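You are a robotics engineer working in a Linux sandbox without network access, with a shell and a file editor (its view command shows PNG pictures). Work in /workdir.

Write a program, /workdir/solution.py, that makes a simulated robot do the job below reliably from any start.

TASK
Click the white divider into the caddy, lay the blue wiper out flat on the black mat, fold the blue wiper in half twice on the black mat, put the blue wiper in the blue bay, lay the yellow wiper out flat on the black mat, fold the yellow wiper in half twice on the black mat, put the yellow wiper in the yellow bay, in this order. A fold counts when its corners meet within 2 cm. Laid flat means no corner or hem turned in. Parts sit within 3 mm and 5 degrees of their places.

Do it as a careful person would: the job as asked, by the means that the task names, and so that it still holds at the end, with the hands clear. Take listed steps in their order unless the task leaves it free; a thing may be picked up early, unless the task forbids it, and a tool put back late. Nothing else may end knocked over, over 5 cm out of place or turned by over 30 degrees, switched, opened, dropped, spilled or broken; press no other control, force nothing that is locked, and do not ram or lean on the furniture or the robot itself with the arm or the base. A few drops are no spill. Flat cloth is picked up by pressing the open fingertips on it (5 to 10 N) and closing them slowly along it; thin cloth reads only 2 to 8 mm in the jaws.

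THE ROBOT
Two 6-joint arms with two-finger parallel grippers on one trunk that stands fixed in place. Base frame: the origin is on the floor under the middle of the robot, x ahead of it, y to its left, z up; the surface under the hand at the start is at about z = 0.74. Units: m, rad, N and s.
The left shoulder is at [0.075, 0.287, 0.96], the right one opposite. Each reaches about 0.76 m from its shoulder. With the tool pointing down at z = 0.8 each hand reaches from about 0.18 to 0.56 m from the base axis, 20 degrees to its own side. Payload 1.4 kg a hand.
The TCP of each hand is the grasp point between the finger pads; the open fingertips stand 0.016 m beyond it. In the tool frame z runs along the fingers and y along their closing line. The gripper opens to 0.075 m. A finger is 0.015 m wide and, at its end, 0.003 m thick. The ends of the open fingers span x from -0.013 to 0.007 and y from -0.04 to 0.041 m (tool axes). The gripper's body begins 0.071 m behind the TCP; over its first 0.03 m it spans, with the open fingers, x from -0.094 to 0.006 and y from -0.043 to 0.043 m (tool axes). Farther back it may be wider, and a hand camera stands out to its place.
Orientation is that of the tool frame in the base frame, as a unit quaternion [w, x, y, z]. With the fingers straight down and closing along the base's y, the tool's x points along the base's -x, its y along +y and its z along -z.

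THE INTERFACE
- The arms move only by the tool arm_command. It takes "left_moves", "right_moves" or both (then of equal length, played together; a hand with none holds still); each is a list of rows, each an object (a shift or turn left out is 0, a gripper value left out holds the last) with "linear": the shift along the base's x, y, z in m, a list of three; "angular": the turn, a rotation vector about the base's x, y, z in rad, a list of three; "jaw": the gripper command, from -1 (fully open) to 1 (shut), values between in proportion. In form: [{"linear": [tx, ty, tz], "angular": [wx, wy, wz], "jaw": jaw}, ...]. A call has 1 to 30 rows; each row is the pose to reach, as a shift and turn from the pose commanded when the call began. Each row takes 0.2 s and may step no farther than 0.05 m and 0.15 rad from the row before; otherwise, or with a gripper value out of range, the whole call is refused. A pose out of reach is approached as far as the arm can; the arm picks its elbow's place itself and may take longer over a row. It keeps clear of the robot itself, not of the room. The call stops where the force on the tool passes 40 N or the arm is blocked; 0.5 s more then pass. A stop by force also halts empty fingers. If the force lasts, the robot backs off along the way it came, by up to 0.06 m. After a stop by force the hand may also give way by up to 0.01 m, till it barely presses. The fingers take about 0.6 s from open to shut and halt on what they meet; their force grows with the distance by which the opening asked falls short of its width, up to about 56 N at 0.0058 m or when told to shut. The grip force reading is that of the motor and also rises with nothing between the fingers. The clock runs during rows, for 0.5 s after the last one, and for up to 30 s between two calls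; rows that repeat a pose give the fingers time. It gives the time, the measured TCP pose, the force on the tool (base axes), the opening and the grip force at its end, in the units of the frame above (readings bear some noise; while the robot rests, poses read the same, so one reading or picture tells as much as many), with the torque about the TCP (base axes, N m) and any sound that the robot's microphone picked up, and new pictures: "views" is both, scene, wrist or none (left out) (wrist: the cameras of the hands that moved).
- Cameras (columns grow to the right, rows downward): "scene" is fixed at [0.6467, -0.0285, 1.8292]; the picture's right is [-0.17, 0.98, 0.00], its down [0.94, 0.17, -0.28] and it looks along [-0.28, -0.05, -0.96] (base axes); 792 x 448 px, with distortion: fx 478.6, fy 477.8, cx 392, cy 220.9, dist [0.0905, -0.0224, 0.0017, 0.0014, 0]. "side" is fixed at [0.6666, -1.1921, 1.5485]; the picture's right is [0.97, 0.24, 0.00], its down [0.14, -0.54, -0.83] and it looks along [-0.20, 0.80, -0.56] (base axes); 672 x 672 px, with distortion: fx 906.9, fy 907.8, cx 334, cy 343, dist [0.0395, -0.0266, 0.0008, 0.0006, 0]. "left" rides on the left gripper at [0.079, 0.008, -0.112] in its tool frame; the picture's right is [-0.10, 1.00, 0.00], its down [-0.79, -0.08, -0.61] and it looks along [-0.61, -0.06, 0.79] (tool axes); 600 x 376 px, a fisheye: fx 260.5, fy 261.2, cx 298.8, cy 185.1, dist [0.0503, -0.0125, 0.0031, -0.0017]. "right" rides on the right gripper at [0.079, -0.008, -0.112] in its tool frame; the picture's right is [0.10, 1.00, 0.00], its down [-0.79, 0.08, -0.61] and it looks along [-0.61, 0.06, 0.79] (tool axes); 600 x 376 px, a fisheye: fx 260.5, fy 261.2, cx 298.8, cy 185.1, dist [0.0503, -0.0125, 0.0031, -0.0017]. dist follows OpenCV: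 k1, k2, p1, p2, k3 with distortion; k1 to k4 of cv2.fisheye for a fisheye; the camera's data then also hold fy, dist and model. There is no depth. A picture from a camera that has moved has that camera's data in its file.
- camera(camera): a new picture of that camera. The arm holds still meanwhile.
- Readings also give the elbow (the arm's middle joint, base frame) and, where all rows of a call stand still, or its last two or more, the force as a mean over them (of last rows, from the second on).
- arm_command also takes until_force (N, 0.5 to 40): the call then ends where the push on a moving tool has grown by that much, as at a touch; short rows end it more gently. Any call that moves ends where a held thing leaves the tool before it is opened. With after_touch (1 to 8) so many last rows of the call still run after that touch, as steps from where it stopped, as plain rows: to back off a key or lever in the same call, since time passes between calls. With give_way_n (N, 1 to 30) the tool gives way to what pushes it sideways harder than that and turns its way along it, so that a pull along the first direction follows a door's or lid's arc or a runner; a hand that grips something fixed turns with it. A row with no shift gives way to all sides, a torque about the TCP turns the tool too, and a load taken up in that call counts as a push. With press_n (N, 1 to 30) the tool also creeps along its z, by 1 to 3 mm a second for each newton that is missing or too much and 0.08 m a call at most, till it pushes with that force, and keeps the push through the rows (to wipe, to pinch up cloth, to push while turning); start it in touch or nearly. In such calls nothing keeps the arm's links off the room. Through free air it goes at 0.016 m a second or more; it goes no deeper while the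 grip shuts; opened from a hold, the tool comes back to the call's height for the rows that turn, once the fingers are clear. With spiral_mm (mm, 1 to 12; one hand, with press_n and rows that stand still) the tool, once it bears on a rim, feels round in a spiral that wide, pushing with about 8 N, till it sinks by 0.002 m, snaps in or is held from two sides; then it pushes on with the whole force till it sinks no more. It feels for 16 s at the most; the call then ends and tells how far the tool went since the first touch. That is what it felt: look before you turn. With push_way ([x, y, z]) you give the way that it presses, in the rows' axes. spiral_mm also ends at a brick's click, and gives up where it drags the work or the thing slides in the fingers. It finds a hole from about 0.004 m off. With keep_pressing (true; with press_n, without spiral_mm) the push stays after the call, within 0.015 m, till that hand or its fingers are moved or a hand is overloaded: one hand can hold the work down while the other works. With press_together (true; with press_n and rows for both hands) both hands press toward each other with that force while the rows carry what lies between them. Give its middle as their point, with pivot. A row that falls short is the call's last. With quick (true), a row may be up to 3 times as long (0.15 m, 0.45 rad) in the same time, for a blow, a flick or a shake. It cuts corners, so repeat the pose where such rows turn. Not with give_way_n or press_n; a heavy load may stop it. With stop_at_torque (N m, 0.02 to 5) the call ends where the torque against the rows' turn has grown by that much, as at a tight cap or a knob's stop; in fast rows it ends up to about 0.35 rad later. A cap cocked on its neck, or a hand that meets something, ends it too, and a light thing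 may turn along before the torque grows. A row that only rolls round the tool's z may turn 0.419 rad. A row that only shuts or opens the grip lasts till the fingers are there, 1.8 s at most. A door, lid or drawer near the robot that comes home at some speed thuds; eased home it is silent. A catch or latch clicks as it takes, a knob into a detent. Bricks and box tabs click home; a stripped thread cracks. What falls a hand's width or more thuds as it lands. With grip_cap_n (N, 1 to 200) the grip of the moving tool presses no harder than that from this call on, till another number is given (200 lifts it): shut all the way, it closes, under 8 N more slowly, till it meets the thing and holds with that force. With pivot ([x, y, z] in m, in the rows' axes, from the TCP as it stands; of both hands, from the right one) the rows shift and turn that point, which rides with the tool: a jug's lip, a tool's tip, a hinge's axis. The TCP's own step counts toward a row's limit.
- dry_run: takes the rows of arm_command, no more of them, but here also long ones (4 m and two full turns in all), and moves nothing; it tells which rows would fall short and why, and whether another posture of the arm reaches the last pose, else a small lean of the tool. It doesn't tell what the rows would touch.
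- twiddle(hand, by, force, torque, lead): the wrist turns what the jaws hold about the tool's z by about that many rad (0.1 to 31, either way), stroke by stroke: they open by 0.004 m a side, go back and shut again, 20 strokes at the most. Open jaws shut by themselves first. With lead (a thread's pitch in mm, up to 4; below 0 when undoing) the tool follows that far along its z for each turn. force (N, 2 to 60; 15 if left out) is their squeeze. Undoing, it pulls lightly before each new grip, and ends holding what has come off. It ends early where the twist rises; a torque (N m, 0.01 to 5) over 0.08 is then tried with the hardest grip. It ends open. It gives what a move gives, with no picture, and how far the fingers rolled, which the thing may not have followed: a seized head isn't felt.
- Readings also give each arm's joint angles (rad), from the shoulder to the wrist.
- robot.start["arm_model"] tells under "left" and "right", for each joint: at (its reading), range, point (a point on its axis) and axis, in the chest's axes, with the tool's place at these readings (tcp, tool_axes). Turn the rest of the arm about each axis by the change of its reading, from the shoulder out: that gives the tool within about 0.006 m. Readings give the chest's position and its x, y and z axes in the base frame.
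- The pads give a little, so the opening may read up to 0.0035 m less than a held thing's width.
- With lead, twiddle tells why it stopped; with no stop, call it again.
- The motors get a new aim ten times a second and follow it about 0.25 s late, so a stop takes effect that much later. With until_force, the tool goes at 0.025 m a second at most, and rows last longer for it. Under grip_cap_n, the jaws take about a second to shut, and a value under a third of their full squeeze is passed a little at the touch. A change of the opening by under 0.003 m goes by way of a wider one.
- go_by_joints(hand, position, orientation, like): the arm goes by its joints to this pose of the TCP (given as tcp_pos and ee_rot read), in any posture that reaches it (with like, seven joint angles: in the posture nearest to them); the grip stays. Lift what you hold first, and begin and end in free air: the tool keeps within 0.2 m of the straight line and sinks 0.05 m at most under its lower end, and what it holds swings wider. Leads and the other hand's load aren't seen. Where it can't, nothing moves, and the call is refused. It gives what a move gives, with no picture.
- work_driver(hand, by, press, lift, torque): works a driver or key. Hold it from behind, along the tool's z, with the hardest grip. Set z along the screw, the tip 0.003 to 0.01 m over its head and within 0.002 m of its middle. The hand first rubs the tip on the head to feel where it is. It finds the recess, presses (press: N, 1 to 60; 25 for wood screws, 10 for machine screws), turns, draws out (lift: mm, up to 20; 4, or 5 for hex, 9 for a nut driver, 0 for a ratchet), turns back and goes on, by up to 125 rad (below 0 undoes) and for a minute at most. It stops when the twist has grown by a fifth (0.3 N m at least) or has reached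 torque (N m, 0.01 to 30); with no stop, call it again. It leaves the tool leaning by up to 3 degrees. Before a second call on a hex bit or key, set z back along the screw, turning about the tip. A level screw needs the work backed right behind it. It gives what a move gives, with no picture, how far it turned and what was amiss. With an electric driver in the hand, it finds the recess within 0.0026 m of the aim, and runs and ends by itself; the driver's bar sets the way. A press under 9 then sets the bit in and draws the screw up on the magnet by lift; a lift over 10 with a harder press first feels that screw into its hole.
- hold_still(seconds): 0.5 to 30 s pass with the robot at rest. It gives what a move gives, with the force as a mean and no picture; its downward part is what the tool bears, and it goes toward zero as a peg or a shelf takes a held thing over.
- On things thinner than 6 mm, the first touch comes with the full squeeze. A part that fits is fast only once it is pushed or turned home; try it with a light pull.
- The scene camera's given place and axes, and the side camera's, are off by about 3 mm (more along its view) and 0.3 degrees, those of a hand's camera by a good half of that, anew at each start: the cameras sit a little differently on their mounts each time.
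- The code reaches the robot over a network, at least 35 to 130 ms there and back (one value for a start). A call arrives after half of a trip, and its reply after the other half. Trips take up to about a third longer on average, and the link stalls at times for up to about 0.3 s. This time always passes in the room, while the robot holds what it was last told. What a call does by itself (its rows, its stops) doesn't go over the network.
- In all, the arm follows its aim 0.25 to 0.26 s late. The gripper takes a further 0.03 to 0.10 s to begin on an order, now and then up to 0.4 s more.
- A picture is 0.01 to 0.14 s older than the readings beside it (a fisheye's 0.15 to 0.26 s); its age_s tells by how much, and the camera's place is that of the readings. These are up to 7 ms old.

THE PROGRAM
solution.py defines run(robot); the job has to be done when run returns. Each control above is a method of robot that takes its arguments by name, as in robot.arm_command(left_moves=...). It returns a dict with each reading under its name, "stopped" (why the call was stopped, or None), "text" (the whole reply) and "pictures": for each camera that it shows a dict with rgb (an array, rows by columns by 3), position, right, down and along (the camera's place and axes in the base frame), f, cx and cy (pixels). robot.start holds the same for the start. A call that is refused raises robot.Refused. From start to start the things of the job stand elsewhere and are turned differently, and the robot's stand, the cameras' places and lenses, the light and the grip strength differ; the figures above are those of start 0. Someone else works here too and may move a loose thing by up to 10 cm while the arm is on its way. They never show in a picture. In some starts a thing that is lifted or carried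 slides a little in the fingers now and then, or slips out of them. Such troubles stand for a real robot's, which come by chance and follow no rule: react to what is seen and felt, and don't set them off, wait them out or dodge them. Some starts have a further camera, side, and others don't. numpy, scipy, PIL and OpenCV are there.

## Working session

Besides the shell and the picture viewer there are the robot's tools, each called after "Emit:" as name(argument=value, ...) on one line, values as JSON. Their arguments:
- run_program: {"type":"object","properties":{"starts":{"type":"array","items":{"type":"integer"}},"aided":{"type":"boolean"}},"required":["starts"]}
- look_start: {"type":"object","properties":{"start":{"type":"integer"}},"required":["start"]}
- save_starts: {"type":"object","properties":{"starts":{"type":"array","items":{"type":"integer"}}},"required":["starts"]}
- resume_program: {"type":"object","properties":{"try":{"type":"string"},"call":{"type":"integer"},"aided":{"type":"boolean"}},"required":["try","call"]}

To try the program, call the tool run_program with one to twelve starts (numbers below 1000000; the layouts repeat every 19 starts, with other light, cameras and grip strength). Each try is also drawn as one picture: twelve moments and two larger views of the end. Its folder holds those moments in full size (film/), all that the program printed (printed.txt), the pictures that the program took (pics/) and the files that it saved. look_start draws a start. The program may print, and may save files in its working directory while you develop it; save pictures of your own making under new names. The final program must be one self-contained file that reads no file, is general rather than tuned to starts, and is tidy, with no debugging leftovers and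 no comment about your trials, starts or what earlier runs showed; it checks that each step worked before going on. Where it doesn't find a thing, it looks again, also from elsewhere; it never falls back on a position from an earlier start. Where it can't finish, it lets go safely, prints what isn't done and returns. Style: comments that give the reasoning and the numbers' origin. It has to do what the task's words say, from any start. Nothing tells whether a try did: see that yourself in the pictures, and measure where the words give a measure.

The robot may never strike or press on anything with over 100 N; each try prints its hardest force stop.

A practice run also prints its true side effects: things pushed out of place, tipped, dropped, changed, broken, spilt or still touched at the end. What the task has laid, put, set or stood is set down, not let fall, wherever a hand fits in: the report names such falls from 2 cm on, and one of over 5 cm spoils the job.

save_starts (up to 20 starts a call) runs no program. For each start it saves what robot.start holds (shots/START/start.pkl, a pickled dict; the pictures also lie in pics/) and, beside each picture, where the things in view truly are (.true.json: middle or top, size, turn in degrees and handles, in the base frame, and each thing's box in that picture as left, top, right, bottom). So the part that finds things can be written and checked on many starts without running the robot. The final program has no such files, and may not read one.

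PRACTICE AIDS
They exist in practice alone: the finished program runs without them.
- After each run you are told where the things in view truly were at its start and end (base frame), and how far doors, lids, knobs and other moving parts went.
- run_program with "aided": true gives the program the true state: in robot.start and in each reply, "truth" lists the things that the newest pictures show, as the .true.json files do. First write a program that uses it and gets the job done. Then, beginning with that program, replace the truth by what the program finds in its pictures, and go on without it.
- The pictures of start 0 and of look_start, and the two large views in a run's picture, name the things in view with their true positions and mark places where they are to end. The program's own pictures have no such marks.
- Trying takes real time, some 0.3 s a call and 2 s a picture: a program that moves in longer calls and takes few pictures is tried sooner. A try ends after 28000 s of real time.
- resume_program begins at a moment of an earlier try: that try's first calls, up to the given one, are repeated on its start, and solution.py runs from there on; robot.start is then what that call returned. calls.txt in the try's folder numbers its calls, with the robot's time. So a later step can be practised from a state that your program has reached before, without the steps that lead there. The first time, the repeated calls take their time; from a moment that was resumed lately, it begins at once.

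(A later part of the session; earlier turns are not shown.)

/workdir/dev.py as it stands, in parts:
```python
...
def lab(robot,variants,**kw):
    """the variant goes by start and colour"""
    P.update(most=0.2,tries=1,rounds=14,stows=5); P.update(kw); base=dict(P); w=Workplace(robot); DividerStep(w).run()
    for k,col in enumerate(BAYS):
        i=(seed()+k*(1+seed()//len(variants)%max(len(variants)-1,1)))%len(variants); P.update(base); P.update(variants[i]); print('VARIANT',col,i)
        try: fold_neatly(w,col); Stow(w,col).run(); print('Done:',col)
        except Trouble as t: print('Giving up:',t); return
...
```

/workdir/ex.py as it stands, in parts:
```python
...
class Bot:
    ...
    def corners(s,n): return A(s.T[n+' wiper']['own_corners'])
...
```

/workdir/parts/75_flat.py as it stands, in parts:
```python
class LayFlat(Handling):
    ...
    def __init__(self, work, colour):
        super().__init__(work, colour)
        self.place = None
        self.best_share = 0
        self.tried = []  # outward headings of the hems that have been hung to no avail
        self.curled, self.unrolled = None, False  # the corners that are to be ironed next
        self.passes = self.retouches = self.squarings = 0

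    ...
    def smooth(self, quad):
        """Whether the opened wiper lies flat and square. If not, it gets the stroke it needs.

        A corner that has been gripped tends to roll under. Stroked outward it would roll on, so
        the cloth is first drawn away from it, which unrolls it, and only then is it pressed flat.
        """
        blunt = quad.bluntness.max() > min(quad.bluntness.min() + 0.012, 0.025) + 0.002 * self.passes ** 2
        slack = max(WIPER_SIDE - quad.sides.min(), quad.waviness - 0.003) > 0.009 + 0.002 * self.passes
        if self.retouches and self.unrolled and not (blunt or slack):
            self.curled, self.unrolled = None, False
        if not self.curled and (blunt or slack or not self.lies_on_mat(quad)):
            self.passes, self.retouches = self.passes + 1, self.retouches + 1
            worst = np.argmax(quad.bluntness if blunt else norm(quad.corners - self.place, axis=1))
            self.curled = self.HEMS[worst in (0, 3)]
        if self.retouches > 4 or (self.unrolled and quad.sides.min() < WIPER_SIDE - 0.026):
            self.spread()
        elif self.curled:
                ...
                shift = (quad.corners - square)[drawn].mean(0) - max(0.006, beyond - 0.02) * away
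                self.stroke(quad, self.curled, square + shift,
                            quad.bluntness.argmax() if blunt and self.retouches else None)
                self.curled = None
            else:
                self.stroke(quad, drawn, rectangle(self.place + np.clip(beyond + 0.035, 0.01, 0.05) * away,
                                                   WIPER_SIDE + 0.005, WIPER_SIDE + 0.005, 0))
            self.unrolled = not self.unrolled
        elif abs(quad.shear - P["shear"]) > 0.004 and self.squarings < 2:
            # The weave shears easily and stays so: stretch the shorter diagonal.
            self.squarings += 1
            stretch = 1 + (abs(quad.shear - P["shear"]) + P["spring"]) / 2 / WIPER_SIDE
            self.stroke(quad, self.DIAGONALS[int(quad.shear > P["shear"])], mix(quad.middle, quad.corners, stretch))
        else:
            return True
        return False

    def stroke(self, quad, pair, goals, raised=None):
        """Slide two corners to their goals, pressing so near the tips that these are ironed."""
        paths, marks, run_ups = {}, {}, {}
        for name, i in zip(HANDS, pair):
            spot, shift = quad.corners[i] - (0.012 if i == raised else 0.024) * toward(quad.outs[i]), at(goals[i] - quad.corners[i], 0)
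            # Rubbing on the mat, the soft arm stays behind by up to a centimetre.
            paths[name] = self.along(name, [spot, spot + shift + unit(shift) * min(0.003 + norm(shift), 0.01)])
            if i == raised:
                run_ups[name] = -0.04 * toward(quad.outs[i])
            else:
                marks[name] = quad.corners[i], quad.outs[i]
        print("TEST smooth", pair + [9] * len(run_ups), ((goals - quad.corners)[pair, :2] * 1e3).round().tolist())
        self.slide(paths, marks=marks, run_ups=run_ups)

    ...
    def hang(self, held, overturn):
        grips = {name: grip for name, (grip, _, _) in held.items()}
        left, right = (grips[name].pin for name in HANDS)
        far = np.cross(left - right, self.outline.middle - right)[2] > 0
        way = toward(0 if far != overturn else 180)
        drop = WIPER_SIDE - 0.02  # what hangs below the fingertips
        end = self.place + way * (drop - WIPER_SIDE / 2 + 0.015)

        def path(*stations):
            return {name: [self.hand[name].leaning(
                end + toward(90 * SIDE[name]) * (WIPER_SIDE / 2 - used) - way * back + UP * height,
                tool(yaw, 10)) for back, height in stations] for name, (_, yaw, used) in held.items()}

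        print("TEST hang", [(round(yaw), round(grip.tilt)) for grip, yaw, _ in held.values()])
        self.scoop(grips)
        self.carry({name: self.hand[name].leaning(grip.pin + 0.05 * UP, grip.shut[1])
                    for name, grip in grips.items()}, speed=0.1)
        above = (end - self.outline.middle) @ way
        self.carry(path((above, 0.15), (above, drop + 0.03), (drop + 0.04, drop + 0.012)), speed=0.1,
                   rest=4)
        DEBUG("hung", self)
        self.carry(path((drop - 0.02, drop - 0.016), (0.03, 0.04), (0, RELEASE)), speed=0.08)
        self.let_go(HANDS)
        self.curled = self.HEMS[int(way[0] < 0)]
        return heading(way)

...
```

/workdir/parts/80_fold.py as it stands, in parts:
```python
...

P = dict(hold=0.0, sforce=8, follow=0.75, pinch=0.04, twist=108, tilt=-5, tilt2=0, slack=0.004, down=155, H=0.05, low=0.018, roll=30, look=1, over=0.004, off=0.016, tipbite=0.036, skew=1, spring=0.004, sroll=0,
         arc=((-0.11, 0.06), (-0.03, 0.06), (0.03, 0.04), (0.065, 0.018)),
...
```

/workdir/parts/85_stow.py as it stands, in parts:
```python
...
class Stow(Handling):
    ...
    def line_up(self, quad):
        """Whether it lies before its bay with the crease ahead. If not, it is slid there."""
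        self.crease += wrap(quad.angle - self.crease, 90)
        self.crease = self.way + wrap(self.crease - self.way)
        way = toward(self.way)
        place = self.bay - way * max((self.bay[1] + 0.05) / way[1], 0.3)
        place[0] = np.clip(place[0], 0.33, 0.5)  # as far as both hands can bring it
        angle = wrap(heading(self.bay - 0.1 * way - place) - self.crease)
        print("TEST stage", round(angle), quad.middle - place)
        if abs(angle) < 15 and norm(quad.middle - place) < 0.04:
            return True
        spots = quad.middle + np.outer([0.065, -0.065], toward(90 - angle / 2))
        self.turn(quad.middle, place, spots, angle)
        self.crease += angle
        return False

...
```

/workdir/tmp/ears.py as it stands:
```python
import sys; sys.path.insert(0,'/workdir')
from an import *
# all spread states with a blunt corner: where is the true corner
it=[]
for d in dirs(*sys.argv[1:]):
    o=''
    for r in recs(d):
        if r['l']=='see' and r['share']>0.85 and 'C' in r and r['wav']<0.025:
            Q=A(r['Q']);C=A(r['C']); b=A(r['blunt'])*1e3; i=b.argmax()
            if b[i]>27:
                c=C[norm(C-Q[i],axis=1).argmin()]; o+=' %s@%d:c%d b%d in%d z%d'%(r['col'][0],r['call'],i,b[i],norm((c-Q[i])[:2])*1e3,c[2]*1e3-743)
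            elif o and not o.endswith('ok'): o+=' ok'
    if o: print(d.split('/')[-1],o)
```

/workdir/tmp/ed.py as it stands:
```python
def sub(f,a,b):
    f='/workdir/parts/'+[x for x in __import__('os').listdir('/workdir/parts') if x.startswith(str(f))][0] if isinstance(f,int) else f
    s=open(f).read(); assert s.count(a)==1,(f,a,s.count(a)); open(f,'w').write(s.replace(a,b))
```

```bash
cd /workdir/tmp && cat > e1.py <<'E'
from ed import sub
sub(80,"P = dict(","P = dict(iron=1, inset=0.024, still=0, stage=0.3, ")
sub(75,"if self.retouches and self.unrolled and not","if (self.retouches or not P['iron']) and self.unrolled and not")
sub(75,"(0.012 if i == raised else 0.024)","(0.012 if i == raised else P['inset'] if i in self.gripped else 0.024)")
sub(75,"self.curled = self.HEMS[int(way[0] < 0)]","self.curled = self.gripped = self.HEMS[int(way[0] < 0)]")
sub(75,"        self.best_share = 0\n","        self.best_share = 0\n        self.gripped = self.HEMS[0]\n")
sub(75,"""            self.stroke(quad, self.DIAGONALS[int(quad.shear > P["shear"])], mix(quad.middle, quad.corners, stretch))""",
"""            pair = self.DIAGONALS[int(quad.shear > P["shear"])]
            fixed = quad.corners[pair[pair[1] in self.gripped]] if P["still"] else quad.middle
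            self.stroke(quad, pair, mix(fixed, quad.corners, stretch + P["still"] * 0.008 / 0.4))""")
sub(75,"""abs(quad.shear - P["shear"]) > 0.004""","""abs(quad.shear - P["shear"]) > 0.005""")
sub(85,"max((self.bay[1] + 0.05) / way[1], 0.3)","max((self.bay[1] + 0.05) / way[1], P['stage'])")
E
python3 e1.py && cd .. && cat > solution.py <<'E'
import sys; sys.path.insert(0,'/workdir')
from dev import *
@guard
def run(robot):
    soft=dict(iron=0,inset=0.045,still=1)
    lab(robot,[{'in':-0.005},{'in':-0.005,'sbite':0.023,**soft},{'in':-0.01,'over':0.002,'roll':45,'aside':0.018,**soft},{'in':-0.005,'over':0.008,'shear':0.02,'still':1,'sbite':0.042}],shear=0.014)
E
```

```text
(no output)
```

Emit:
run_program(starts=[172,173,174,175,176,177,178,179,180,181,182,183], aided=true)

```text
start 172: the program ran to its end; ended at 520 s after 167 calls; force stops 0; side effects: none; picture: runs/265_start172/film.png
truly, at the start (base frame, m): white divider middle [0.438, -0.227, 0.771], turned 1.0 degrees; blue wiper middle [0.395, 0.321, 0.76], its own corners [[0.341, 0.409, 0.741], [0.361, 0.308, 0.741], [0.394, 0.225, 0.741], [0.461, 0.392, 0.743]], 31% lying open; black mat top [0.52, 0.01, 0.743], turned -90.0 degrees; blue bay top [0.406, -0.36, 0.744], turned -90.0 degrees; yellow wiper middle [0.654, 0.312, 0.756], its own corners [[0.636, 0.361, 0.741], [0.703, 0.306, 0.741], [0.707, 0.198, 0.75], [0.52, 0.35, 0.741]], 36% lying open; yellow bay top [0.594, -0.36, 0.744], turned -90.0 degrees; wiper caddy middle [0.5, -0.36, 0.758], turned -90.0 degrees
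truly, at the end (base frame, m): white divider middle [0.5, -0.36, 0.775], turned -90.0 degrees; blue wiper middle [0.411, -0.344, 0.749], its own corners [[0.476, -0.271, 0.753], [0.478, -0.301, 0.748], [0.464, -0.277, 0.769], [0.475, -0.271, 0.762]], 27% lying open; black mat top [0.52, 0.01, 0.743], turned -90.0 degrees; blue bay top [0.406, -0.36, 0.744], turned -90.0 degrees; yellow wiper middle [0.583, -0.357, 0.748], its own corners [[0.643, -0.281, 0.749], [0.645, -0.283, 0.751], [0.657, -0.304, 0.758], [0.642, -0.284, 0.747]], 27% lying open; yellow bay top [0.594, -0.36, 0.744], turned -90.0 degrees

start 173: the program ran to its end; ended at 549 s after 170 calls; force stops 0; side effects: none; picture: runs/265_start173/film.png
truly, at the start (base frame, m): white divider middle [0.424, -0.333, 0.771], turned 2.0 degrees; blue wiper middle [0.321, 0.248, 0.762], its own corners [[0.276, 0.338, 0.741], [0.282, 0.236, 0.741], [0.331, 0.142, 0.741], [0.39, 0.315, 0.743]], 30% lying open; black mat top [0.47, -0.09, 0.743], turned -90.0 degrees; blue bay top [0.356, -0.46, 0.744], turned -90.0 degrees; yellow wiper middle [0.576, 0.195, 0.758], its own corners [[0.566, 0.26, 0.741], [0.625, 0.181, 0.741], [0.621, 0.081, 0.744], [0.458, 0.233, 0.741]], 33% lying open; yellow bay top [0.544, -0.46, 0.744], turned -90.0 degrees; wiper caddy middle [0.45, -0.46, 0.758], turned -90.0 degrees
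truly, at the end (base frame, m): white divider middle [0.45, -0.46, 0.775], turned -90.0 degrees; blue wiper middle [0.348, -0.454, 0.748], its own corners [[0.405, -0.379, 0.745], [0.404, -0.389, 0.753], [0.4, -0.374, 0.757], [0.4, -0.374, 0.748]], 26% lying open; black mat top [0.47, -0.09, 0.743], turned -90.0 degrees; blue bay top [0.356, -0.46, 0.744], turned -90.0 degrees; yellow wiper middle [0.539, -0.462, 0.749], its own corners [[0.601, -0.386, 0.754], [0.602, -0.402, 0.758], [0.632, -0.433, 0.745], [0.6, -0.385, 0.745]], 29% lying open; yellow bay top [0.544, -0.46, 0.744], turned -90.0 degrees; wiper caddy middle [0.45, -0.46, 0.758], turned -90.0 degrees; folded blue t-shirt middle [0.452, 0.801, 0.769], turned -89.0 degrees

start 174: the program ran to its end; ended at 559 s after 174 calls; force stops 0; side effects: none; picture: runs/265_start174/film.png
truly, at the start (base frame, m): white divider middle [0.37, -0.37, 0.771], turned 0.0 degrees; blue wiper middle [0.247, 0.204, 0.76], its own corners [[0.194, 0.272, 0.741], [0.202, 0.175, 0.741], [0.285, 0.087, 0.741], [0.32, 0.271, 0.743]], 30% lying open; black mat top [0.42, -0.14, 0.743], turned -90.0 degrees; blue bay top [0.306, -0.51, 0.744], turned -90.0 degrees; yellow wiper middle [0.544, 0.17, 0.757], its own corners [[0.505, 0.233, 0.741], [0.6, 0.185, 0.741], [0.614, 0.068, 0.748], [0.411, 0.177, 0.741]], 36% lying open; yellow bay top [0.494, -0.51, 0.744], turned -90.0 degrees; wiper caddy middle [0.4, -0.51, 0.758], turned -90.0 degrees
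truly, at the end (base frame, m): white divider middle [0.4, -0.51, 0.775], turned -90.0 degrees; blue wiper middle [0.313, -0.509, 0.748], its own corners [[0.377, -0.438, 0.745], [0.376, -0.46, 0.763], [0.381, -0.435, 0.755], [0.375, -0.433, 0.749]], 26% lying open; black mat top [0.42, -0.14, 0.743], turned -90.0 degrees; blue bay top [0.306, -0.51, 0.744], turned -90.0 degrees; yellow wiper middle [0.493, -0.502, 0.749], its own corners [[0.523, -0.421, 0.775], [0.548, -0.435, 0.756], [0.577, -0.455, 0.748], [0.541, -0.421, 0.765]], 29% lying open; yellow bay top [0.494, -0.51, 0.744], turned -90.0 degrees; wiper caddy middle [0.4, -0.51, 0.758], turned -90.0 degrees

start 175: the program ran to its end; ended at 637 s after 200 calls; force stops 0; side effects: none; picture: runs/265_start175/film.png
truly, at the start (base frame, m): white divider middle [0.428, -0.382, 0.771], turned -3.0 degrees; blue wiper middle [0.319, 0.212, 0.76], its own corners [[0.259, 0.302, 0.741], [0.279, 0.21, 0.741], [0.308, 0.121, 0.741], [0.396, 0.278, 0.743]], 29% lying open; black mat top [0.47, -0.14, 0.743], turned -90.0 degrees; blue bay top [0.356, -0.51, 0.744], turned -90.0 degrees; yellow wiper middle [0.588, 0.162, 0.758], its own corners [[0.612, 0.222, 0.743], [0.636, 0.136, 0.741], [0.6, 0.046, 0.745], [0.488, 0.24, 0.741]], 32% lying open; yellow bay top [0.544, -0.51, 0.744], turned -90.0 degrees; wiper caddy middle [0.45, -0.51, 0.758], turned -90.0 degrees
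truly, at the end (base frame, m): white divider middle [0.45, -0.51, 0.775], turned -90.0 degrees; blue wiper middle [0.362, -0.505, 0.748], its own corners [[0.432, -0.427, 0.745], [0.418, -0.465, 0.75], [0.422, -0.447, 0.756], [0.431, -0.429, 0.758]], 27% lying open; black mat top [0.47, -0.14, 0.743], turned -90.0 degrees; blue bay top [0.356, -0.51, 0.744], turned -90.0 degrees; yellow wiper middle [0.522, -0.501, 0.75], its own corners [[0.56, -0.421, 0.77], [0.563, -0.424, 0.762], [0.583, -0.436, 0.758], [0.558, -0.421, 0.761]], 25% lying open; yellow bay top [0.544, -0.51, 0.744], turned -90.0 degrees; wiper caddy middle [0.45, -0.51, 0.758], turned -90.0 degrees; folded blue t-shirt middle [0.452, 0.751, 0.769], turned -89.0 degrees; folded blue t-shirt middle [0.46, 0.742, 0.749], turned -91.0 degrees

start 176: the program ran to its end; ended at 656 s after 214 calls; force stops 3, the hardest at 53 N; side effects: none; picture: runs/265_start176/film.png
truly, at the start (base frame, m): white divider middle [0.347, -0.28, 0.771], turned 1.0 degrees; blue wiper middle [0.259, 0.297, 0.759], its own corners [[0.196, 0.389, 0.741], [0.236, 0.291, 0.741], [0.297, 0.195, 0.741], [0.31, 0.388, 0.743]], 31% lying open; black mat top [0.42, -0.04, 0.743], turned -90.0 degrees; blue bay top [0.306, -0.41, 0.744], turned -90.0 degrees; yellow wiper middle [0.544, 0.201, 0.758], its own corners [[0.528, 0.255, 0.746], [0.593, 0.209, 0.741], [0.62, 0.108, 0.745], [0.427, 0.216, 0.741]], 33% lying open; yellow bay top [0.494, -0.41, 0.744], turned -90.0 degrees; wiper caddy middle [0.4, -0.41, 0.758], turned -90.0 degrees
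truly, at the end (base frame, m): white divider middle [0.4, -0.41, 0.775], turned -90.0 degrees; blue wiper middle [0.314, -0.393, 0.749], its own corners [[0.378, -0.321, 0.753], [0.385, -0.352, 0.749], [0.381, -0.327, 0.758], [0.378, -0.321, 0.762]], 27% lying open; black mat top [0.42, -0.04, 0.743], turned -90.0 degrees; blue bay top [0.306, -0.41, 0.744], turned -90.0 degrees; yellow wiper middle [0.502, -0.42, 0.749], its own corners [[0.571, -0.347, 0.748], [0.565, -0.356, 0.75], [0.572, -0.364, 0.756], [0.573, -0.349, 0.747]], 26% lying open; yellow bay top [0.494, -0.41, 0.744], turned -90.0 degrees; wiper caddy middle [0.4, -0.41, 0.758], turned -90.0 degrees; folded blue t-shirt middle [0.402, 0.851, 0.769], turned -89.0 degrees; folded blue t-shirt middle [0.41, 0.842, 0.749], turned -91.0 degrees

start 177: the program ran to its end; ended at 579 s after 183 calls; force stops 0; side effects: none; picture: runs/265_start177/film.png
truly, at the start (base frame, m): white divider middle [0.374, -0.18, 0.771], turned 0.0 degrees; blue wiper middle [0.258, 0.406, 0.758], its own corners [[0.194, 0.498, 0.741], [0.236, 0.398, 0.741], [0.264, 0.302, 0.741], [0.332, 0.482, 0.743]], 32% lying open; black mat top [0.42, 0.06, 0.743], turned -90.0 degrees; blue bay top [0.306, -0.31, 0.744], turned -90.0 degrees; yellow wiper middle [0.522, 0.423, 0.757], its own corners [[0.493, 0.494, 0.741], [0.582, 0.436, 0.741], [0.597, 0.344, 0.741], [0.404, 0.427, 0.741]], 34% lying open; yellow bay top [0.494, -0.31, 0.744], turned -90.0 degrees; wiper caddy middle [0.4, -0.31, 0.758], turned -90.0 degrees
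truly, at the end (base frame, m): white divider middle [0.4, -0.31, 0.775], turned -90.0 degrees; blue wiper middle [0.298, -0.296, 0.749], its own corners [[0.349, -0.221, 0.766], [0.362, -0.246, 0.748], [0.337, -0.222, 0.776], [0.347, -0.226, 0.77]], 27% lying open; black mat top [0.42, 0.06, 0.743], turned -90.0 degrees; blue bay top [0.306, -0.31, 0.744], turned -90.0 degrees; yellow wiper middle [0.5, -0.309, 0.748], its own corners [[0.565, -0.237, 0.745], [0.566, -0.237, 0.746], [0.564, -0.236, 0.753], [0.574, -0.255, 0.749]], 27% lying open; yellow bay top [0.494, -0.31, 0.744], turned -90.0 degrees; wiper caddy middle [0.4, -0.31, 0.758], turned -90.0 degrees

start 178: the program ran to its end; ended at 542 s after 175 calls; force stops 0; side effects: none; picture: runs/265_start178/film.png
truly, at the start (base frame, m): white divider middle [0.396, -0.275, 0.771], turned 0.0 degrees; blue wiper middle [0.325, 0.29, 0.763], its own corners [[0.246, 0.356, 0.741], [0.298, 0.286, 0.741], [0.316, 0.213, 0.741], [0.419, 0.348, 0.744]], 26% lying open; black mat top [0.47, -0.04, 0.743], turned -90.0 degrees; blue bay top [0.356, -0.41, 0.744], turned -90.0 degrees; yellow wiper middle [0.635, 0.287, 0.757], its own corners [[0.626, 0.358, 0.741], [0.681, 0.268, 0.741], [0.664, 0.173, 0.745], [0.512, 0.341, 0.741]], 35% lying open; yellow bay top [0.544, -0.41, 0.744], turned -90.0 degrees; wiper caddy middle [0.45, -0.41, 0.758], turned -90.0 degrees
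truly, at the end (base frame, m): white divider middle [0.45, -0.41, 0.775], turned -90.0 degrees; blue wiper middle [0.356, -0.403, 0.749], its own corners [[0.416, -0.325, 0.745], [0.413, -0.339, 0.755], [0.41, -0.326, 0.757], [0.416, -0.327, 0.748]], 25% lying open; black mat top [0.47, -0.04, 0.743], turned -90.0 degrees; blue bay top [0.356, -0.41, 0.744], turned -90.0 degrees; yellow wiper middle [0.547, -0.397, 0.749], its own corners [[0.606, -0.322, 0.763], [0.61, -0.33, 0.754], [0.622, -0.349, 0.75], [0.604, -0.323, 0.758]], 28% lying open; yellow bay top [0.544, -0.41, 0.744], turned -90.0 degrees; wiper caddy middle [0.45, -0.41, 0.758], turned -90.0 degrees

start 179: the program ran to its end; ended at 589 s after 191 calls; force stops 0; side effects: none; picture: runs/265_start179/film.png
truly, at the start (base frame, m): white divider middle [0.345, -0.264, 0.771], turned 7.0 degrees; blue wiper middle [0.308, 0.305, 0.761], its own corners [[0.249, 0.395, 0.741], [0.286, 0.303, 0.741], [0.305, 0.217, 0.741], [0.375, 0.382, 0.743]], 28% lying open; black mat top [0.47, -0.04, 0.743], turned -90.0 degrees; blue bay top [0.356, -0.41, 0.744], turned -90.0 degrees; yellow wiper middle [0.604, 0.276, 0.757], its own corners [[0.594, 0.358, 0.741], [0.662, 0.286, 0.741], [0.656, 0.169, 0.743], [0.496, 0.314, 0.741]], 33% lying open; yellow bay top [0.544, -0.41, 0.744], turned -90.0 degrees; wiper caddy middle [0.45, -0.41, 0.758], turned -90.0 degrees
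truly, at the end (base frame, m): white divider middle [0.45, -0.41, 0.775], turned -90.0 degrees; blue wiper middle [0.362, -0.418, 0.749], its own corners [[0.436, -0.346, 0.747], [0.431, -0.364, 0.752], [0.415, -0.344, 0.759], [0.432, -0.355, 0.748]], 26% lying open; black mat top [0.47, -0.04, 0.743], turned -90.0 degrees; blue bay top [0.356, -0.41, 0.744], turned -90.0 degrees; yellow wiper middle [0.546, -0.407, 0.749], its own corners [[0.606, -0.33, 0.75], [0.607, -0.331, 0.753], [0.618, -0.35, 0.75], [0.604, -0.331, 0.747]], 27% lying open; yellow bay top [0.544, -0.41, 0.744], turned -90.0 degrees; wiper caddy middle [0.45, -0.41, 0.758], turned -90.0 degrees

start 180: the program ran to its end; ended at 568 s after 185 calls; force stops 0; side effects: none; picture: runs/265_start180/film.png
truly, at the start (base frame, m): white divider middle [0.377, -0.279, 0.771], turned -4.0 degrees; blue wiper middle [0.295, 0.271, 0.76], its own corners [[0.241, 0.359, 0.741], [0.261, 0.258, 0.741], [0.294, 0.175, 0.741], [0.361, 0.342, 0.743]], 31% lying open; black mat top [0.42, -0.04, 0.743], turned -90.0 degrees; blue bay top [0.306, -0.41, 0.744], turned -90.0 degrees; yellow wiper middle [0.573, 0.25, 0.757], its own corners [[0.564, 0.323, 0.741], [0.629, 0.239, 0.741], [0.614, 0.137, 0.744], [0.459, 0.299, 0.741]], 35% lying open; yellow bay top [0.494, -0.41, 0.744], turned -90.0 degrees; wiper caddy middle [0.4, -0.41, 0.758], turned -90.0 degrees
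truly, at the end (base frame, m): white divider middle [0.4, -0.41, 0.775], turned -90.0 degrees; blue wiper middle [0.315, -0.395, 0.749], its own corners [[0.379, -0.321, 0.754], [0.382, -0.348, 0.752], [0.373, -0.327, 0.768], [0.379, -0.321, 0.761]], 27% lying open; black mat top [0.42, -0.04, 0.743], turned -90.0 degrees; blue bay top [0.306, -0.41, 0.744], turned -90.0 degrees; yellow wiper middle [0.494, -0.405, 0.749], its own corners [[0.553, -0.323, 0.753], [0.546, -0.338, 0.756], [0.563, -0.352, 0.755], [0.553, -0.323, 0.75]], 27% lying open; yellow bay top [0.494, -0.41, 0.744], turned -90.0 degrees; wiper caddy middle [0.4, -0.41, 0.758], turned -90.0 degrees; folded blue t-shirt middle [0.402, 0.851, 0.769], turned -89.0 degrees; folded blue t-shirt middle [0.41, 0.842, 0.749], turned -91.0 degrees

start 181: the program ran to its end; ended at 656 s after 213 calls; force stops 0; side effects: none; picture: runs/265_start181/film.png
truly, at the start (base frame, m): white divider middle [0.292, -0.375, 0.771], turned -179.0 degrees; blue wiper middle [0.279, 0.178, 0.761], its own corners [[0.22, 0.261, 0.741], [0.244, 0.174, 0.741], [0.274, 0.081, 0.741], [0.348, 0.257, 0.743]], 31% lying open; black mat top [0.42, -0.14, 0.743], turned -90.0 degrees; blue bay top [0.306, -0.51, 0.744], turned -90.0 degrees; yellow wiper middle [0.552, 0.156, 0.757], its own corners [[0.547, 0.228, 0.741], [0.605, 0.148, 0.741], [0.592, 0.043, 0.744], [0.429, 0.215, 0.741]], 36% lying open; yellow bay top [0.494, -0.51, 0.744], turned -90.0 degrees; wiper caddy middle [0.4, -0.51, 0.758], turned -90.0 degrees
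truly, at the end (base frame, m): white divider middle [0.4, -0.51, 0.775], turned 90.0 degrees; blue wiper middle [0.318, -0.497, 0.749], its own corners [[0.391, -0.434, 0.745], [0.396, -0.463, 0.753], [0.389, -0.436, 0.764], [0.39, -0.429, 0.751]], 27% lying open; black mat top [0.42, -0.14, 0.743], turned -90.0 degrees; blue bay top [0.306, -0.51, 0.744], turned -90.0 degrees; yellow wiper middle [0.499, -0.506, 0.749], its own corners [[0.566, -0.436, 0.752], [0.574, -0.453, 0.749], [0.579, -0.457, 0.751], [0.564, -0.435, 0.745]], 26% lying open; yellow bay top [0.494, -0.51, 0.744], turned -90.0 degrees; wiper caddy middle [0.4, -0.51, 0.758], turned -90.0 degrees; folded blue t-shirt middle [0.402, 0.751, 0.769], turned -89.0 degrees; folded blue t-shirt middle [0.41, 0.742, 0.749], turned -91.0 degrees

start 182: the program ran to its end; ended at 364 s after 119 calls; force stops 0; side effects: none; picture: runs/265_start182/film.png
truly, at the start (base frame, m): white divider middle [0.37, -0.22, 0.771], turned 0.0 degrees; blue wiper middle [0.295, 0.321, 0.76], its own corners [[0.241, 0.409, 0.741], [0.261, 0.308, 0.741], [0.294, 0.225, 0.741], [0.361, 0.392, 0.743]], 31% lying open; black mat top [0.42, 0.01, 0.743], turned -90.0 degrees; blue bay top [0.306, -0.36, 0.744], turned -90.0 degrees; yellow wiper middle [0.557, 0.359, 0.758], its own corners [[0.553, 0.424, 0.742], [0.609, 0.351, 0.741], [0.625, 0.281, 0.741], [0.429, 0.354, 0.741]], 32% lying open; yellow bay top [0.494, -0.36, 0.744], turned -90.0 degrees; wiper caddy middle [0.4, -0.36, 0.758], turned -90.0 degrees
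truly, at the end (base frame, m): white divider middle [0.4, -0.36, 0.775], turned -90.0 degrees; blue wiper middle [0.305, -0.344, 0.75], its own corners [[0.366, -0.271, 0.761], [0.379, -0.298, 0.751], [0.331, -0.275, 0.789], [0.362, -0.273, 0.76]], 27% lying open; black mat top [0.42, 0.01, 0.743], turned -90.0 degrees; blue bay top [0.306, -0.36, 0.744], turned -90.0 degrees; yellow wiper middle [0.557, 0.359, 0.758], its own corners [[0.553, 0.424, 0.742], [0.609, 0.351, 0.741], [0.625, 0.281, 0.741], [0.429, 0.354, 0.741]], 32% lying open; yellow bay top [0.494, -0.36, 0.744], turned -90.0 degrees; wiper caddy middle [0.4, -0.36, 0.758], turned -90.0 degrees

start 183: the program ran to its end; ended at 784 s after 248 calls; force stops 0; side effects: none; picture: runs/265_start183/film.png
truly, at the start (base frame, m): white divider middle [0.416, -0.331, 0.771], turned -1.0 degrees; blue wiper middle [0.315, 0.232, 0.76], its own corners [[0.25, 0.313, 0.741], [0.281, 0.217, 0.741], [0.328, 0.131, 0.741], [0.38, 0.312, 0.743]], 30% lying open; black mat top [0.47, -0.09, 0.743], turned -90.0 degrees; blue bay top [0.356, -0.46, 0.744], turned -90.0 degrees; yellow wiper middle [0.609, 0.187, 0.757], its own corners [[0.594, 0.265, 0.741], [0.663, 0.197, 0.741], [0.684, 0.088, 0.747], [0.467, 0.2, 0.741]], 38% lying open; yellow bay top [0.544, -0.46, 0.744], turned -90.0 degrees; wiper caddy middle [0.45, -0.46, 0.758], turned -90.0 degrees
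truly, at the end (base frame, m): white divider middle [0.45, -0.46, 0.775], turned -90.0 degrees; blue wiper middle [0.364, -0.465, 0.749], its own corners [[0.439, -0.393, 0.748], [0.428, -0.412, 0.759], [0.424, -0.402, 0.757], [0.433, -0.414, 0.748]], 26% lying open; black mat top [0.47, -0.09, 0.743], turned -90.0 degrees; blue bay top [0.356, -0.46, 0.744], turned -90.0 degrees; yellow wiper middle [0.546, -0.453, 0.749], its own corners [[0.612, -0.381, 0.745], [0.612, -0.385, 0.752], [0.609, -0.382, 0.756], [0.614, -0.399, 0.753]], 25% lying open; yellow bay top [0.544, -0.46, 0.744], turned -90.0 degrees; wiper caddy middle [0.45, -0.46, 0.758], turned -90.0 degrees; folded blue t-shirt middle [0.452, 0.801, 0.769], turned -89.0 degrees; folded blue t-shirt middle [0.46, 0.792, 0.749], turned -91.0 degrees
```

```bash
cd /workdir && python3 an.py cone+stows+notes+flats 265 && python3 tmp/ears.py 265 | cut -c1-300 && python3 an.py show 265 all fold2 160
```

```text
06:36:55
start shear | fold1 top-bottom x,y(along swing): lying, held | end P1 P2 P3 rel P4: x (y) (z) = spread flat top | stowed
0 172b@57  12 r| -1   3, 12   0| -2  -6   0 ( -5   6   5) (  4  10   2) =13 12 19 @74| 13  35
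0 174y@139 11 r|-16  14,  2  17|  4   3 -17 ( -4 -16  17) (  4   0  -3) =39 39 30 @155| 38  69
0 176b@86  12 r| -1   5,  3   7|  7   4  -1 (-13  -7   6) (  4   5   2) =21 21 23 @102| 20  34
0 177y@146  7 r|  2  -1,  3   7|  8  -2   1 ( -4   6   2) (  5   8   1) =14 14 19 @164| 14  22
0 180b@66   4 r|  0   2,  4   4|  6   3   1 (-11  -3   3) (  6  10   1) =16 15 17 @83| 14  29
0 183y@212  5 r| -1   1, 12   1|  4  -5  -1 ( -6   8   3) (  9  10   6) =17 17 18 @229| 16  20
1 173b@51   5 r| -8   1,  4   7|  2  -1  -7 ( -2   2   3) (  7   7   1) =12 10 18 @68| 11  11  16
1 175y@165 18 r|  5   6,  1   8|  7   3   3 ( -2  -5   8) ( 10   5   2) =13 13 20 @181| 16  30
1 177b@63   5 r| -1  -3, 12   2|  1  -7  -1 (-10   7   0) (  4   9   7) =19 19 20 @80| 18  45
1 178y@140 11 r| 13   3,  0   5| 26  21  11 ( -5  -8   5) (  0  -1   8) =26 26 20 @156| 28  34
1 180y@148  5 r|  3   0,  1   5|  7   2   1 ( -7  -7   3) (  5   3   2) =12 12 17 @165| 18  31
1 181b@84  13 r| -1   4,  2   8|  5   2  -1 ( -5  -2   5) ( 13  12   2) =16 12 21 @100| 20  21  35
2 172y@133  9 r|  3   6,  0   7|  8   6   1 ( 12  10   8) ( 11   3   1) =18 14 21 @149| 14  28
2 174b@58   3 r|  2   4,  6   4|  1   8   1 ( -4   4   6) ( 19   6   1) =21 11 20 @74| 21  30
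2 178b@49   7 r| -2   0,  2   9|  7   0  -1 ( -2   7   1) ( 10   8   1) =12 11 21 @65| 14  17
2 179y@155 14 r|  3   3,  0  10|  7   4   1 (  8   5   5) (  7   6   3) =13 11 19 @172| 11  24
2 181y@177 12 r|  0   8,  0   6|  8   6  -1 (  0  -4   8) (  7   5   5) =14 14 22 @193| 14  27
2 182b@62   5 r| -4  -8, -8  -6| 14 -20  -1 (-13  23  -7) (  2   3   2) =50 50 29 @78| 45  45  45  44
3 173y@134 25 r|  4   2,  1  11|  7   0   0 ( -1  -7   7) ( 14  11   1) =17 14 22 @151| 16  58
3 175b@94   3 r|  0   3, 11  -6|-10 -10  -1 (-15   6   4) (  6  11  11) =22 21 17 @111| 22  41
3 176y@179 13 r|  0   2,  2  10| -2  -7  -1 (  0  -4   3) (  8   4   1) =10  9 21 @195|  9  19
3 179b@65   9 r| -3  -6, -4  -2| -6 -24  -4 ( -4  18  -4) (  8   9   1) =31 30 24 @81| 30  27
3 183b@90   6 r| -6  -5,  2   8| -8 -15  -7 (  8  12  -2) ( 16  12   1) =23 19 20 @106| 21  25
change of P1,P2,P3 rel P4 in y: by line-up | scoop (P4 abs) | wall | in | released ; gap, pin travel
0 172b  -1  -1  -1 | -5  -1   0 |-17   0   0 | -3 -10  -4 |  1   0   0 ; P4 11 gap 7.7 hand 24 end -30  -6   0 =34
0 174y  -5   0   0 | -4   1   0 |-12   1   1 |-10  -1 -18 |  1   1   0 ; P4 8 gap 5.9 hand 23 end -34 -14   0 =69
0 176b   0   0   0 | -7   0   0 | -7   1   0 | -4   0  -6 |  0   0   0 ; P4 6 gap 8.5 hand 20 end -31  -6   0 =34
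0 177y  -1  -2  -1 | -4   0   1 | -4   0   0 | -5  -4  -3 |  0   1   1 ; P4 3 gap 3.6 hand 22 end -18   1   0 =21
0 180b   1   0   0 | -9  -1   0 | -6   2   1 | -3  -4  -4 |  1   0   0 ; P4 13 gap 1.8 hand 21 end -27  -6   0 =28
0 183y   0  -2  -1 | -2  -1   1 | -4  -1  -2 | -6  -5  -4 |  0   0  -1 ; P4 3 gap 2.8 hand 22 end -18  -1  -4 =19
1 173b  -3  -1   0 |  0   0   0 | -1  -1  -1 |-10   0   0 |  4   3   1 ; P4 1 gap 0.1 hand 18 end -12   3   3 =15
1 175y  -1   0   0 | -8   0  -1 | -6   0   1 | -1   1  -8 |  3   1   0 ; P4 1 gap 1.7 hand 18 end -15  -3   0 =29
1 177b   0   0  -1 | -5   0   0 |-10  -2  -1 |  0  -6  -3 |  0   0   0 ; P4 -2 gap 4.9 hand 15 end -25  -1  -5 =44
1 178y   1   5   2 | -2  -1   0 |-14  -3  -2 | -6   1  -4 |  0  -1   0 ; P4 5 gap 5.6 hand 16 end -26  -7   1 =33
1 180y  -6  -1   0 | -3   0   0 | -2  -2  -1 |-11  -5  -2 |  0   0   0 ; P4 1 gap 4.8 hand 16 end -29 -15   0 =31
1 181b   0   0   0 | -4  -1   1 |  0   0   0 | -1   0   0 | -4  -1  -1 ; P4 -1 gap 0.0 hand 16 end -14  -4   5 =23
2 172y  -3   0   0 | -1   0   0 |-19  -3   0 | -9  -6  -6 |  0   0   1 ; P4 6 gap 3.0 hand 23 end -20   1   3 =28
2 174b  -5  -2  -1 | -1   0   1 | -5   2   0 | -7  -1  -1 |  0   0   0 ; P4 2 gap 3.0 hand 24 end -22   3   5 =30
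2 178b  -5  -2  -1 | -3  -2   0 |  1   1   0 | -6  -6  -3 |  1   1   1 ; P4 5 gap 3.1 hand 24 end -14  -1  -2 =17
2 179y  -4   0   0 | -2   0   0 |-15  -2  -1 | -6  -3  -3 |  0   0   0 ; P4 1 gap 2.6 hand 22 end -19   0   1 =23
2 181y  -1   1   1 |  0   0   0 | -3  -1   0 |-18 -14 -10 |  0   0   0 ; P4 -4 gap 6.6 hand 22 end -22 -18  -1 =27
2 182b   1   5   1 | -1   0   0 |  0   1   0 |  0   0   0 |  0   1   1 ; P4 1 gap 0.0 hand 20 end -13  30  -5 =44
3 173y  -2   1  -1 |  0   2   2 |-33  -2  -1 |-16 -11  -8 |  4   0   0 ; P4 -3 gap 6.9 hand 32 end -48 -17  -1 =57
3 175b  -2  -2  -1 |  0   0   0 |-18 -18  -2 | -4  -6  -3 |  1   0   0 ; P4 2 gap 6.7 hand 29 end -38 -20  -2 =40
3 176y  -2   0   0 |  1   2   1 | -4   1   2 |-12  -6  -4 |  2   0   0 ; P4 2 gap 10.5 hand 33 end -15  -7   2 =18
3 179b  -3  -2   0 |  2   2   0 | -4  -4  -2 | -9 -13  -4 |  0   1   1 ; P4 -1 gap 6.1 hand 30 end -18   2  -9 =26
3 183b  -5  -3  -2 | -2   0   0 | -8  -7  -5 |-14 -12 -12 |  2   1   0 ; P4 1 gap 3.0 hand 31 end -19  -9 -21 =24
172 done 2 sees [6, 6] 
173 done 2 sees [5, 6] Laying blue : it is not in fingers; Putting blue : it is not in fingers
174 done 2 sees [6, 7] 
175 done 2 sees [12, 5] Laying blue : it is not in fingers
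176 done 2 sees [10, 9] Laying blue : it is not in fingers; Laying blue : a hand was blocked x2
177 done 2 sees [7, 7] 
178 done 2 sees [5, 8] Laying yellow : it is not in fingers x2
179 done 2 sees [7, 7] Laying yellow : it is not in fingers
180 done 2 sees [7, 7] 
181 done 2 sees [9, 7] Laying blue : it is not in fingers x2; Laying blue : a hand could not go on; Putting blue : it is not in fingers; Laying yellow : it is not in fingers x2
182 done 0 sees [7, 0] Putting blue : it is not in fingers x2; Giving up: it is not inside its bay
183 done 2 sees [10, 11] Laying blue : it is not in fingers x2
172: (30)T(43)H(k11 b33 w6 s-8)30(k2 b33 w4 s-5)21(k1 b23 w2 s-3)20(k6 b17 w4 s16) // (35)T(57)H(k3 b20 w4 s8)21(k2 b19 w3 s5)20(k7 b19 w6 s22)31(k-1 b20 w4 s9) // 
173: (30)H(k17 b66 w13 s-26)H!(k19 b40 w14 s-21)21(k10 b22 w3 s-15)20(k7 b20 w6 s10) // (31)T(68)H(k26 b18 w4 s2)21(k3 b19 w3 s5)30(k1 b22 w3 s3)20(k8 b20 w7 s21) // 
174: (30)H(k38 b20 w33 s15)H(k14 b19 w6 s-1)21(k5 b21 w5 s-2)20(k11 b20 w6 s18)30(k3 b21 w7 s11) // (35)T(62)H(k16 b18 w9 s14)21(k3 b18 w2 s6)30(k2 b20 w2 s4)20(k3 b17 w2 s7)20(k4 b18 w3 s9) // 
175: (28)T(43)H!(40)H(k17 b28 w12 s-10)30(k7 b36 w4 s-1)21(k-4 b36 w5 s-2)21(k-3 b36 w5 s-3)309(k-1 b36 w4 s-1)21(k-3 b36 w5 s-1)309(k-2 b37 w4 s-1)21(k-3 b38 w4 s1)20(k5 b32 w8 s24) // (30)T(48)H(k20 b17 w6 s7)21(k4 b17 w6 s1)20(k7 b17 w6 s18) // 
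176: (30)T!(31)T!(31)T!(30)T(33)H(80)H(k9 b24 w8 s-4)21(k0 b26 w7 s0)30(k-2 b22 w5 s-2)20(k1 b18 w9 s18) // (32)T(38)H(k14 b17 w7 s14)21(k3 b20 w2 s5)30(k0 b19 w4 s3)20(k13 b18 w8 s19)30(k4 b17 w4 s8)20(k14 b17 w8 s17)30(k4 b17 w5 s11) // 
177: (31)T(39)H(k7 b34 w4 s-10)30(k5 b33 w3 s-6)21(k3 b29 w3 s-7)21(k4 b20 w3 s-7)20(k2 b19 w4 s12) // (33)T(63)H(k17 b17 w11 s-9)21(k6 b17 w3 s-1)30(k1 b17 w2 s-2)20(k0 b17 w2 s7)20(k1 b16 w2 s8) // 
178: (25)T(41)H(k11 b17 w8 s-12)30(k2 b17 w3 s-7)20(k3 b18 w5 s10) // (34)T!(32)T!(32)T(60)H(k38 b49 w11 s30)21(k4 b19 w5 s0)20(k5 b19 w6 s22)31(k-2 b19 w5 s10) // 
179: (27)T(37)H(k11 b24 w4 s-12)30(k5 b22 w4 s-7)21(k2 b19 w3 s-6)20(k4 b18 w4 s10)20(k5 b18 w5 s15) // (31)T!(29)T(64)H(80)H(k11 b17 w6 s2)30(k3 b17 w2 s3)20(k9 b17 w4 s12) // 
180: (30)T(44)H(k4 b18 w5 s-14)30(k2 b18 w4 s-10)21(k1 b17 w3 s-8)20(k-3 b18 w4 s4)20(k-5 b17 w5 s9) // (33)T(67)H(k15 b20 w9 s6)21(k4 b21 w4 s7)20(k4 b20 w6 s21)31(k0 b20 w3 s1)30(k-2 b18 w3 s4) // 
181: (30)T!(30)H!(27)T!(25)T(42)H(k13 b19 w8 s-11)30(k3 b18 w4 s-7)20(k3 b19 w5 s6)20(k7 b18 w5 s14) // (34)T!(34)T!(58)H(k8 b19 w4 s8)21(k4 b18 w3 s5)20(k7 b19 w6 s21)31(k1 b20 w4 s8) // 
182: (29)T(41)H(k35 b38 w13 s-33)30(k2 b19 w16 s-7)21(k7 b21 w6 s-8)20(k4 b21 w5 s6)20(k5 b21 w6 s9) // 
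183: (29)H!(29)H!(28)H(k5 b26 w5 s-12)30(k0 b28 w4 s-6)21(k3 b24 w5 s-5)20(k1 b26 w5 s8)30(k3 b26 w6 s1)21(k1 b26 w5 s4)20(k5 b26 w8 s17) // (36)T(56)H(68)H(68)H(k28 b26 w17 s-4)30(k26 b24 w19 s-15)H(k22 b22 w11 s-8)30(k10 b20 w5 s-1)21(k1 b20 w3 s5)20(k3 b19 w3 s6)20(k3 b20 w3 s6) // 
265_start172  b@38:c0 b33 in20 z1 b@44:c0 b32 in20 z1 ok
265_start173  b@29:c0 b66 in39 z1 b@38:c0 b39 in40 z1 ok
265_start175  b@45:c0 b28 in23 z1 b@51:c0 b36 in25 z1 b@57:c0 b36 in25 z1 b@63:c0 b36 in26 z1 b@69:c0 b35 in24 z1 b@75:c0 b35 in24 z1 b@81:c0 b36 in24 z1 b@87:c0 b37 in25 z1 b@93:c0 b32 in26 z1 ok
265_start177  b@38:c0 b33 in18 z1 b@44:c0 b33 in16 z1 b@50:c0 b28 in8 z1 ok
265_start178  y@121:c1 b48 in33 z4 ok
265_start182  b@37:c0 b37 in23 z1 ok
265_start183  b@59:c2 b28 in15 z1 ok
06:36:55
```

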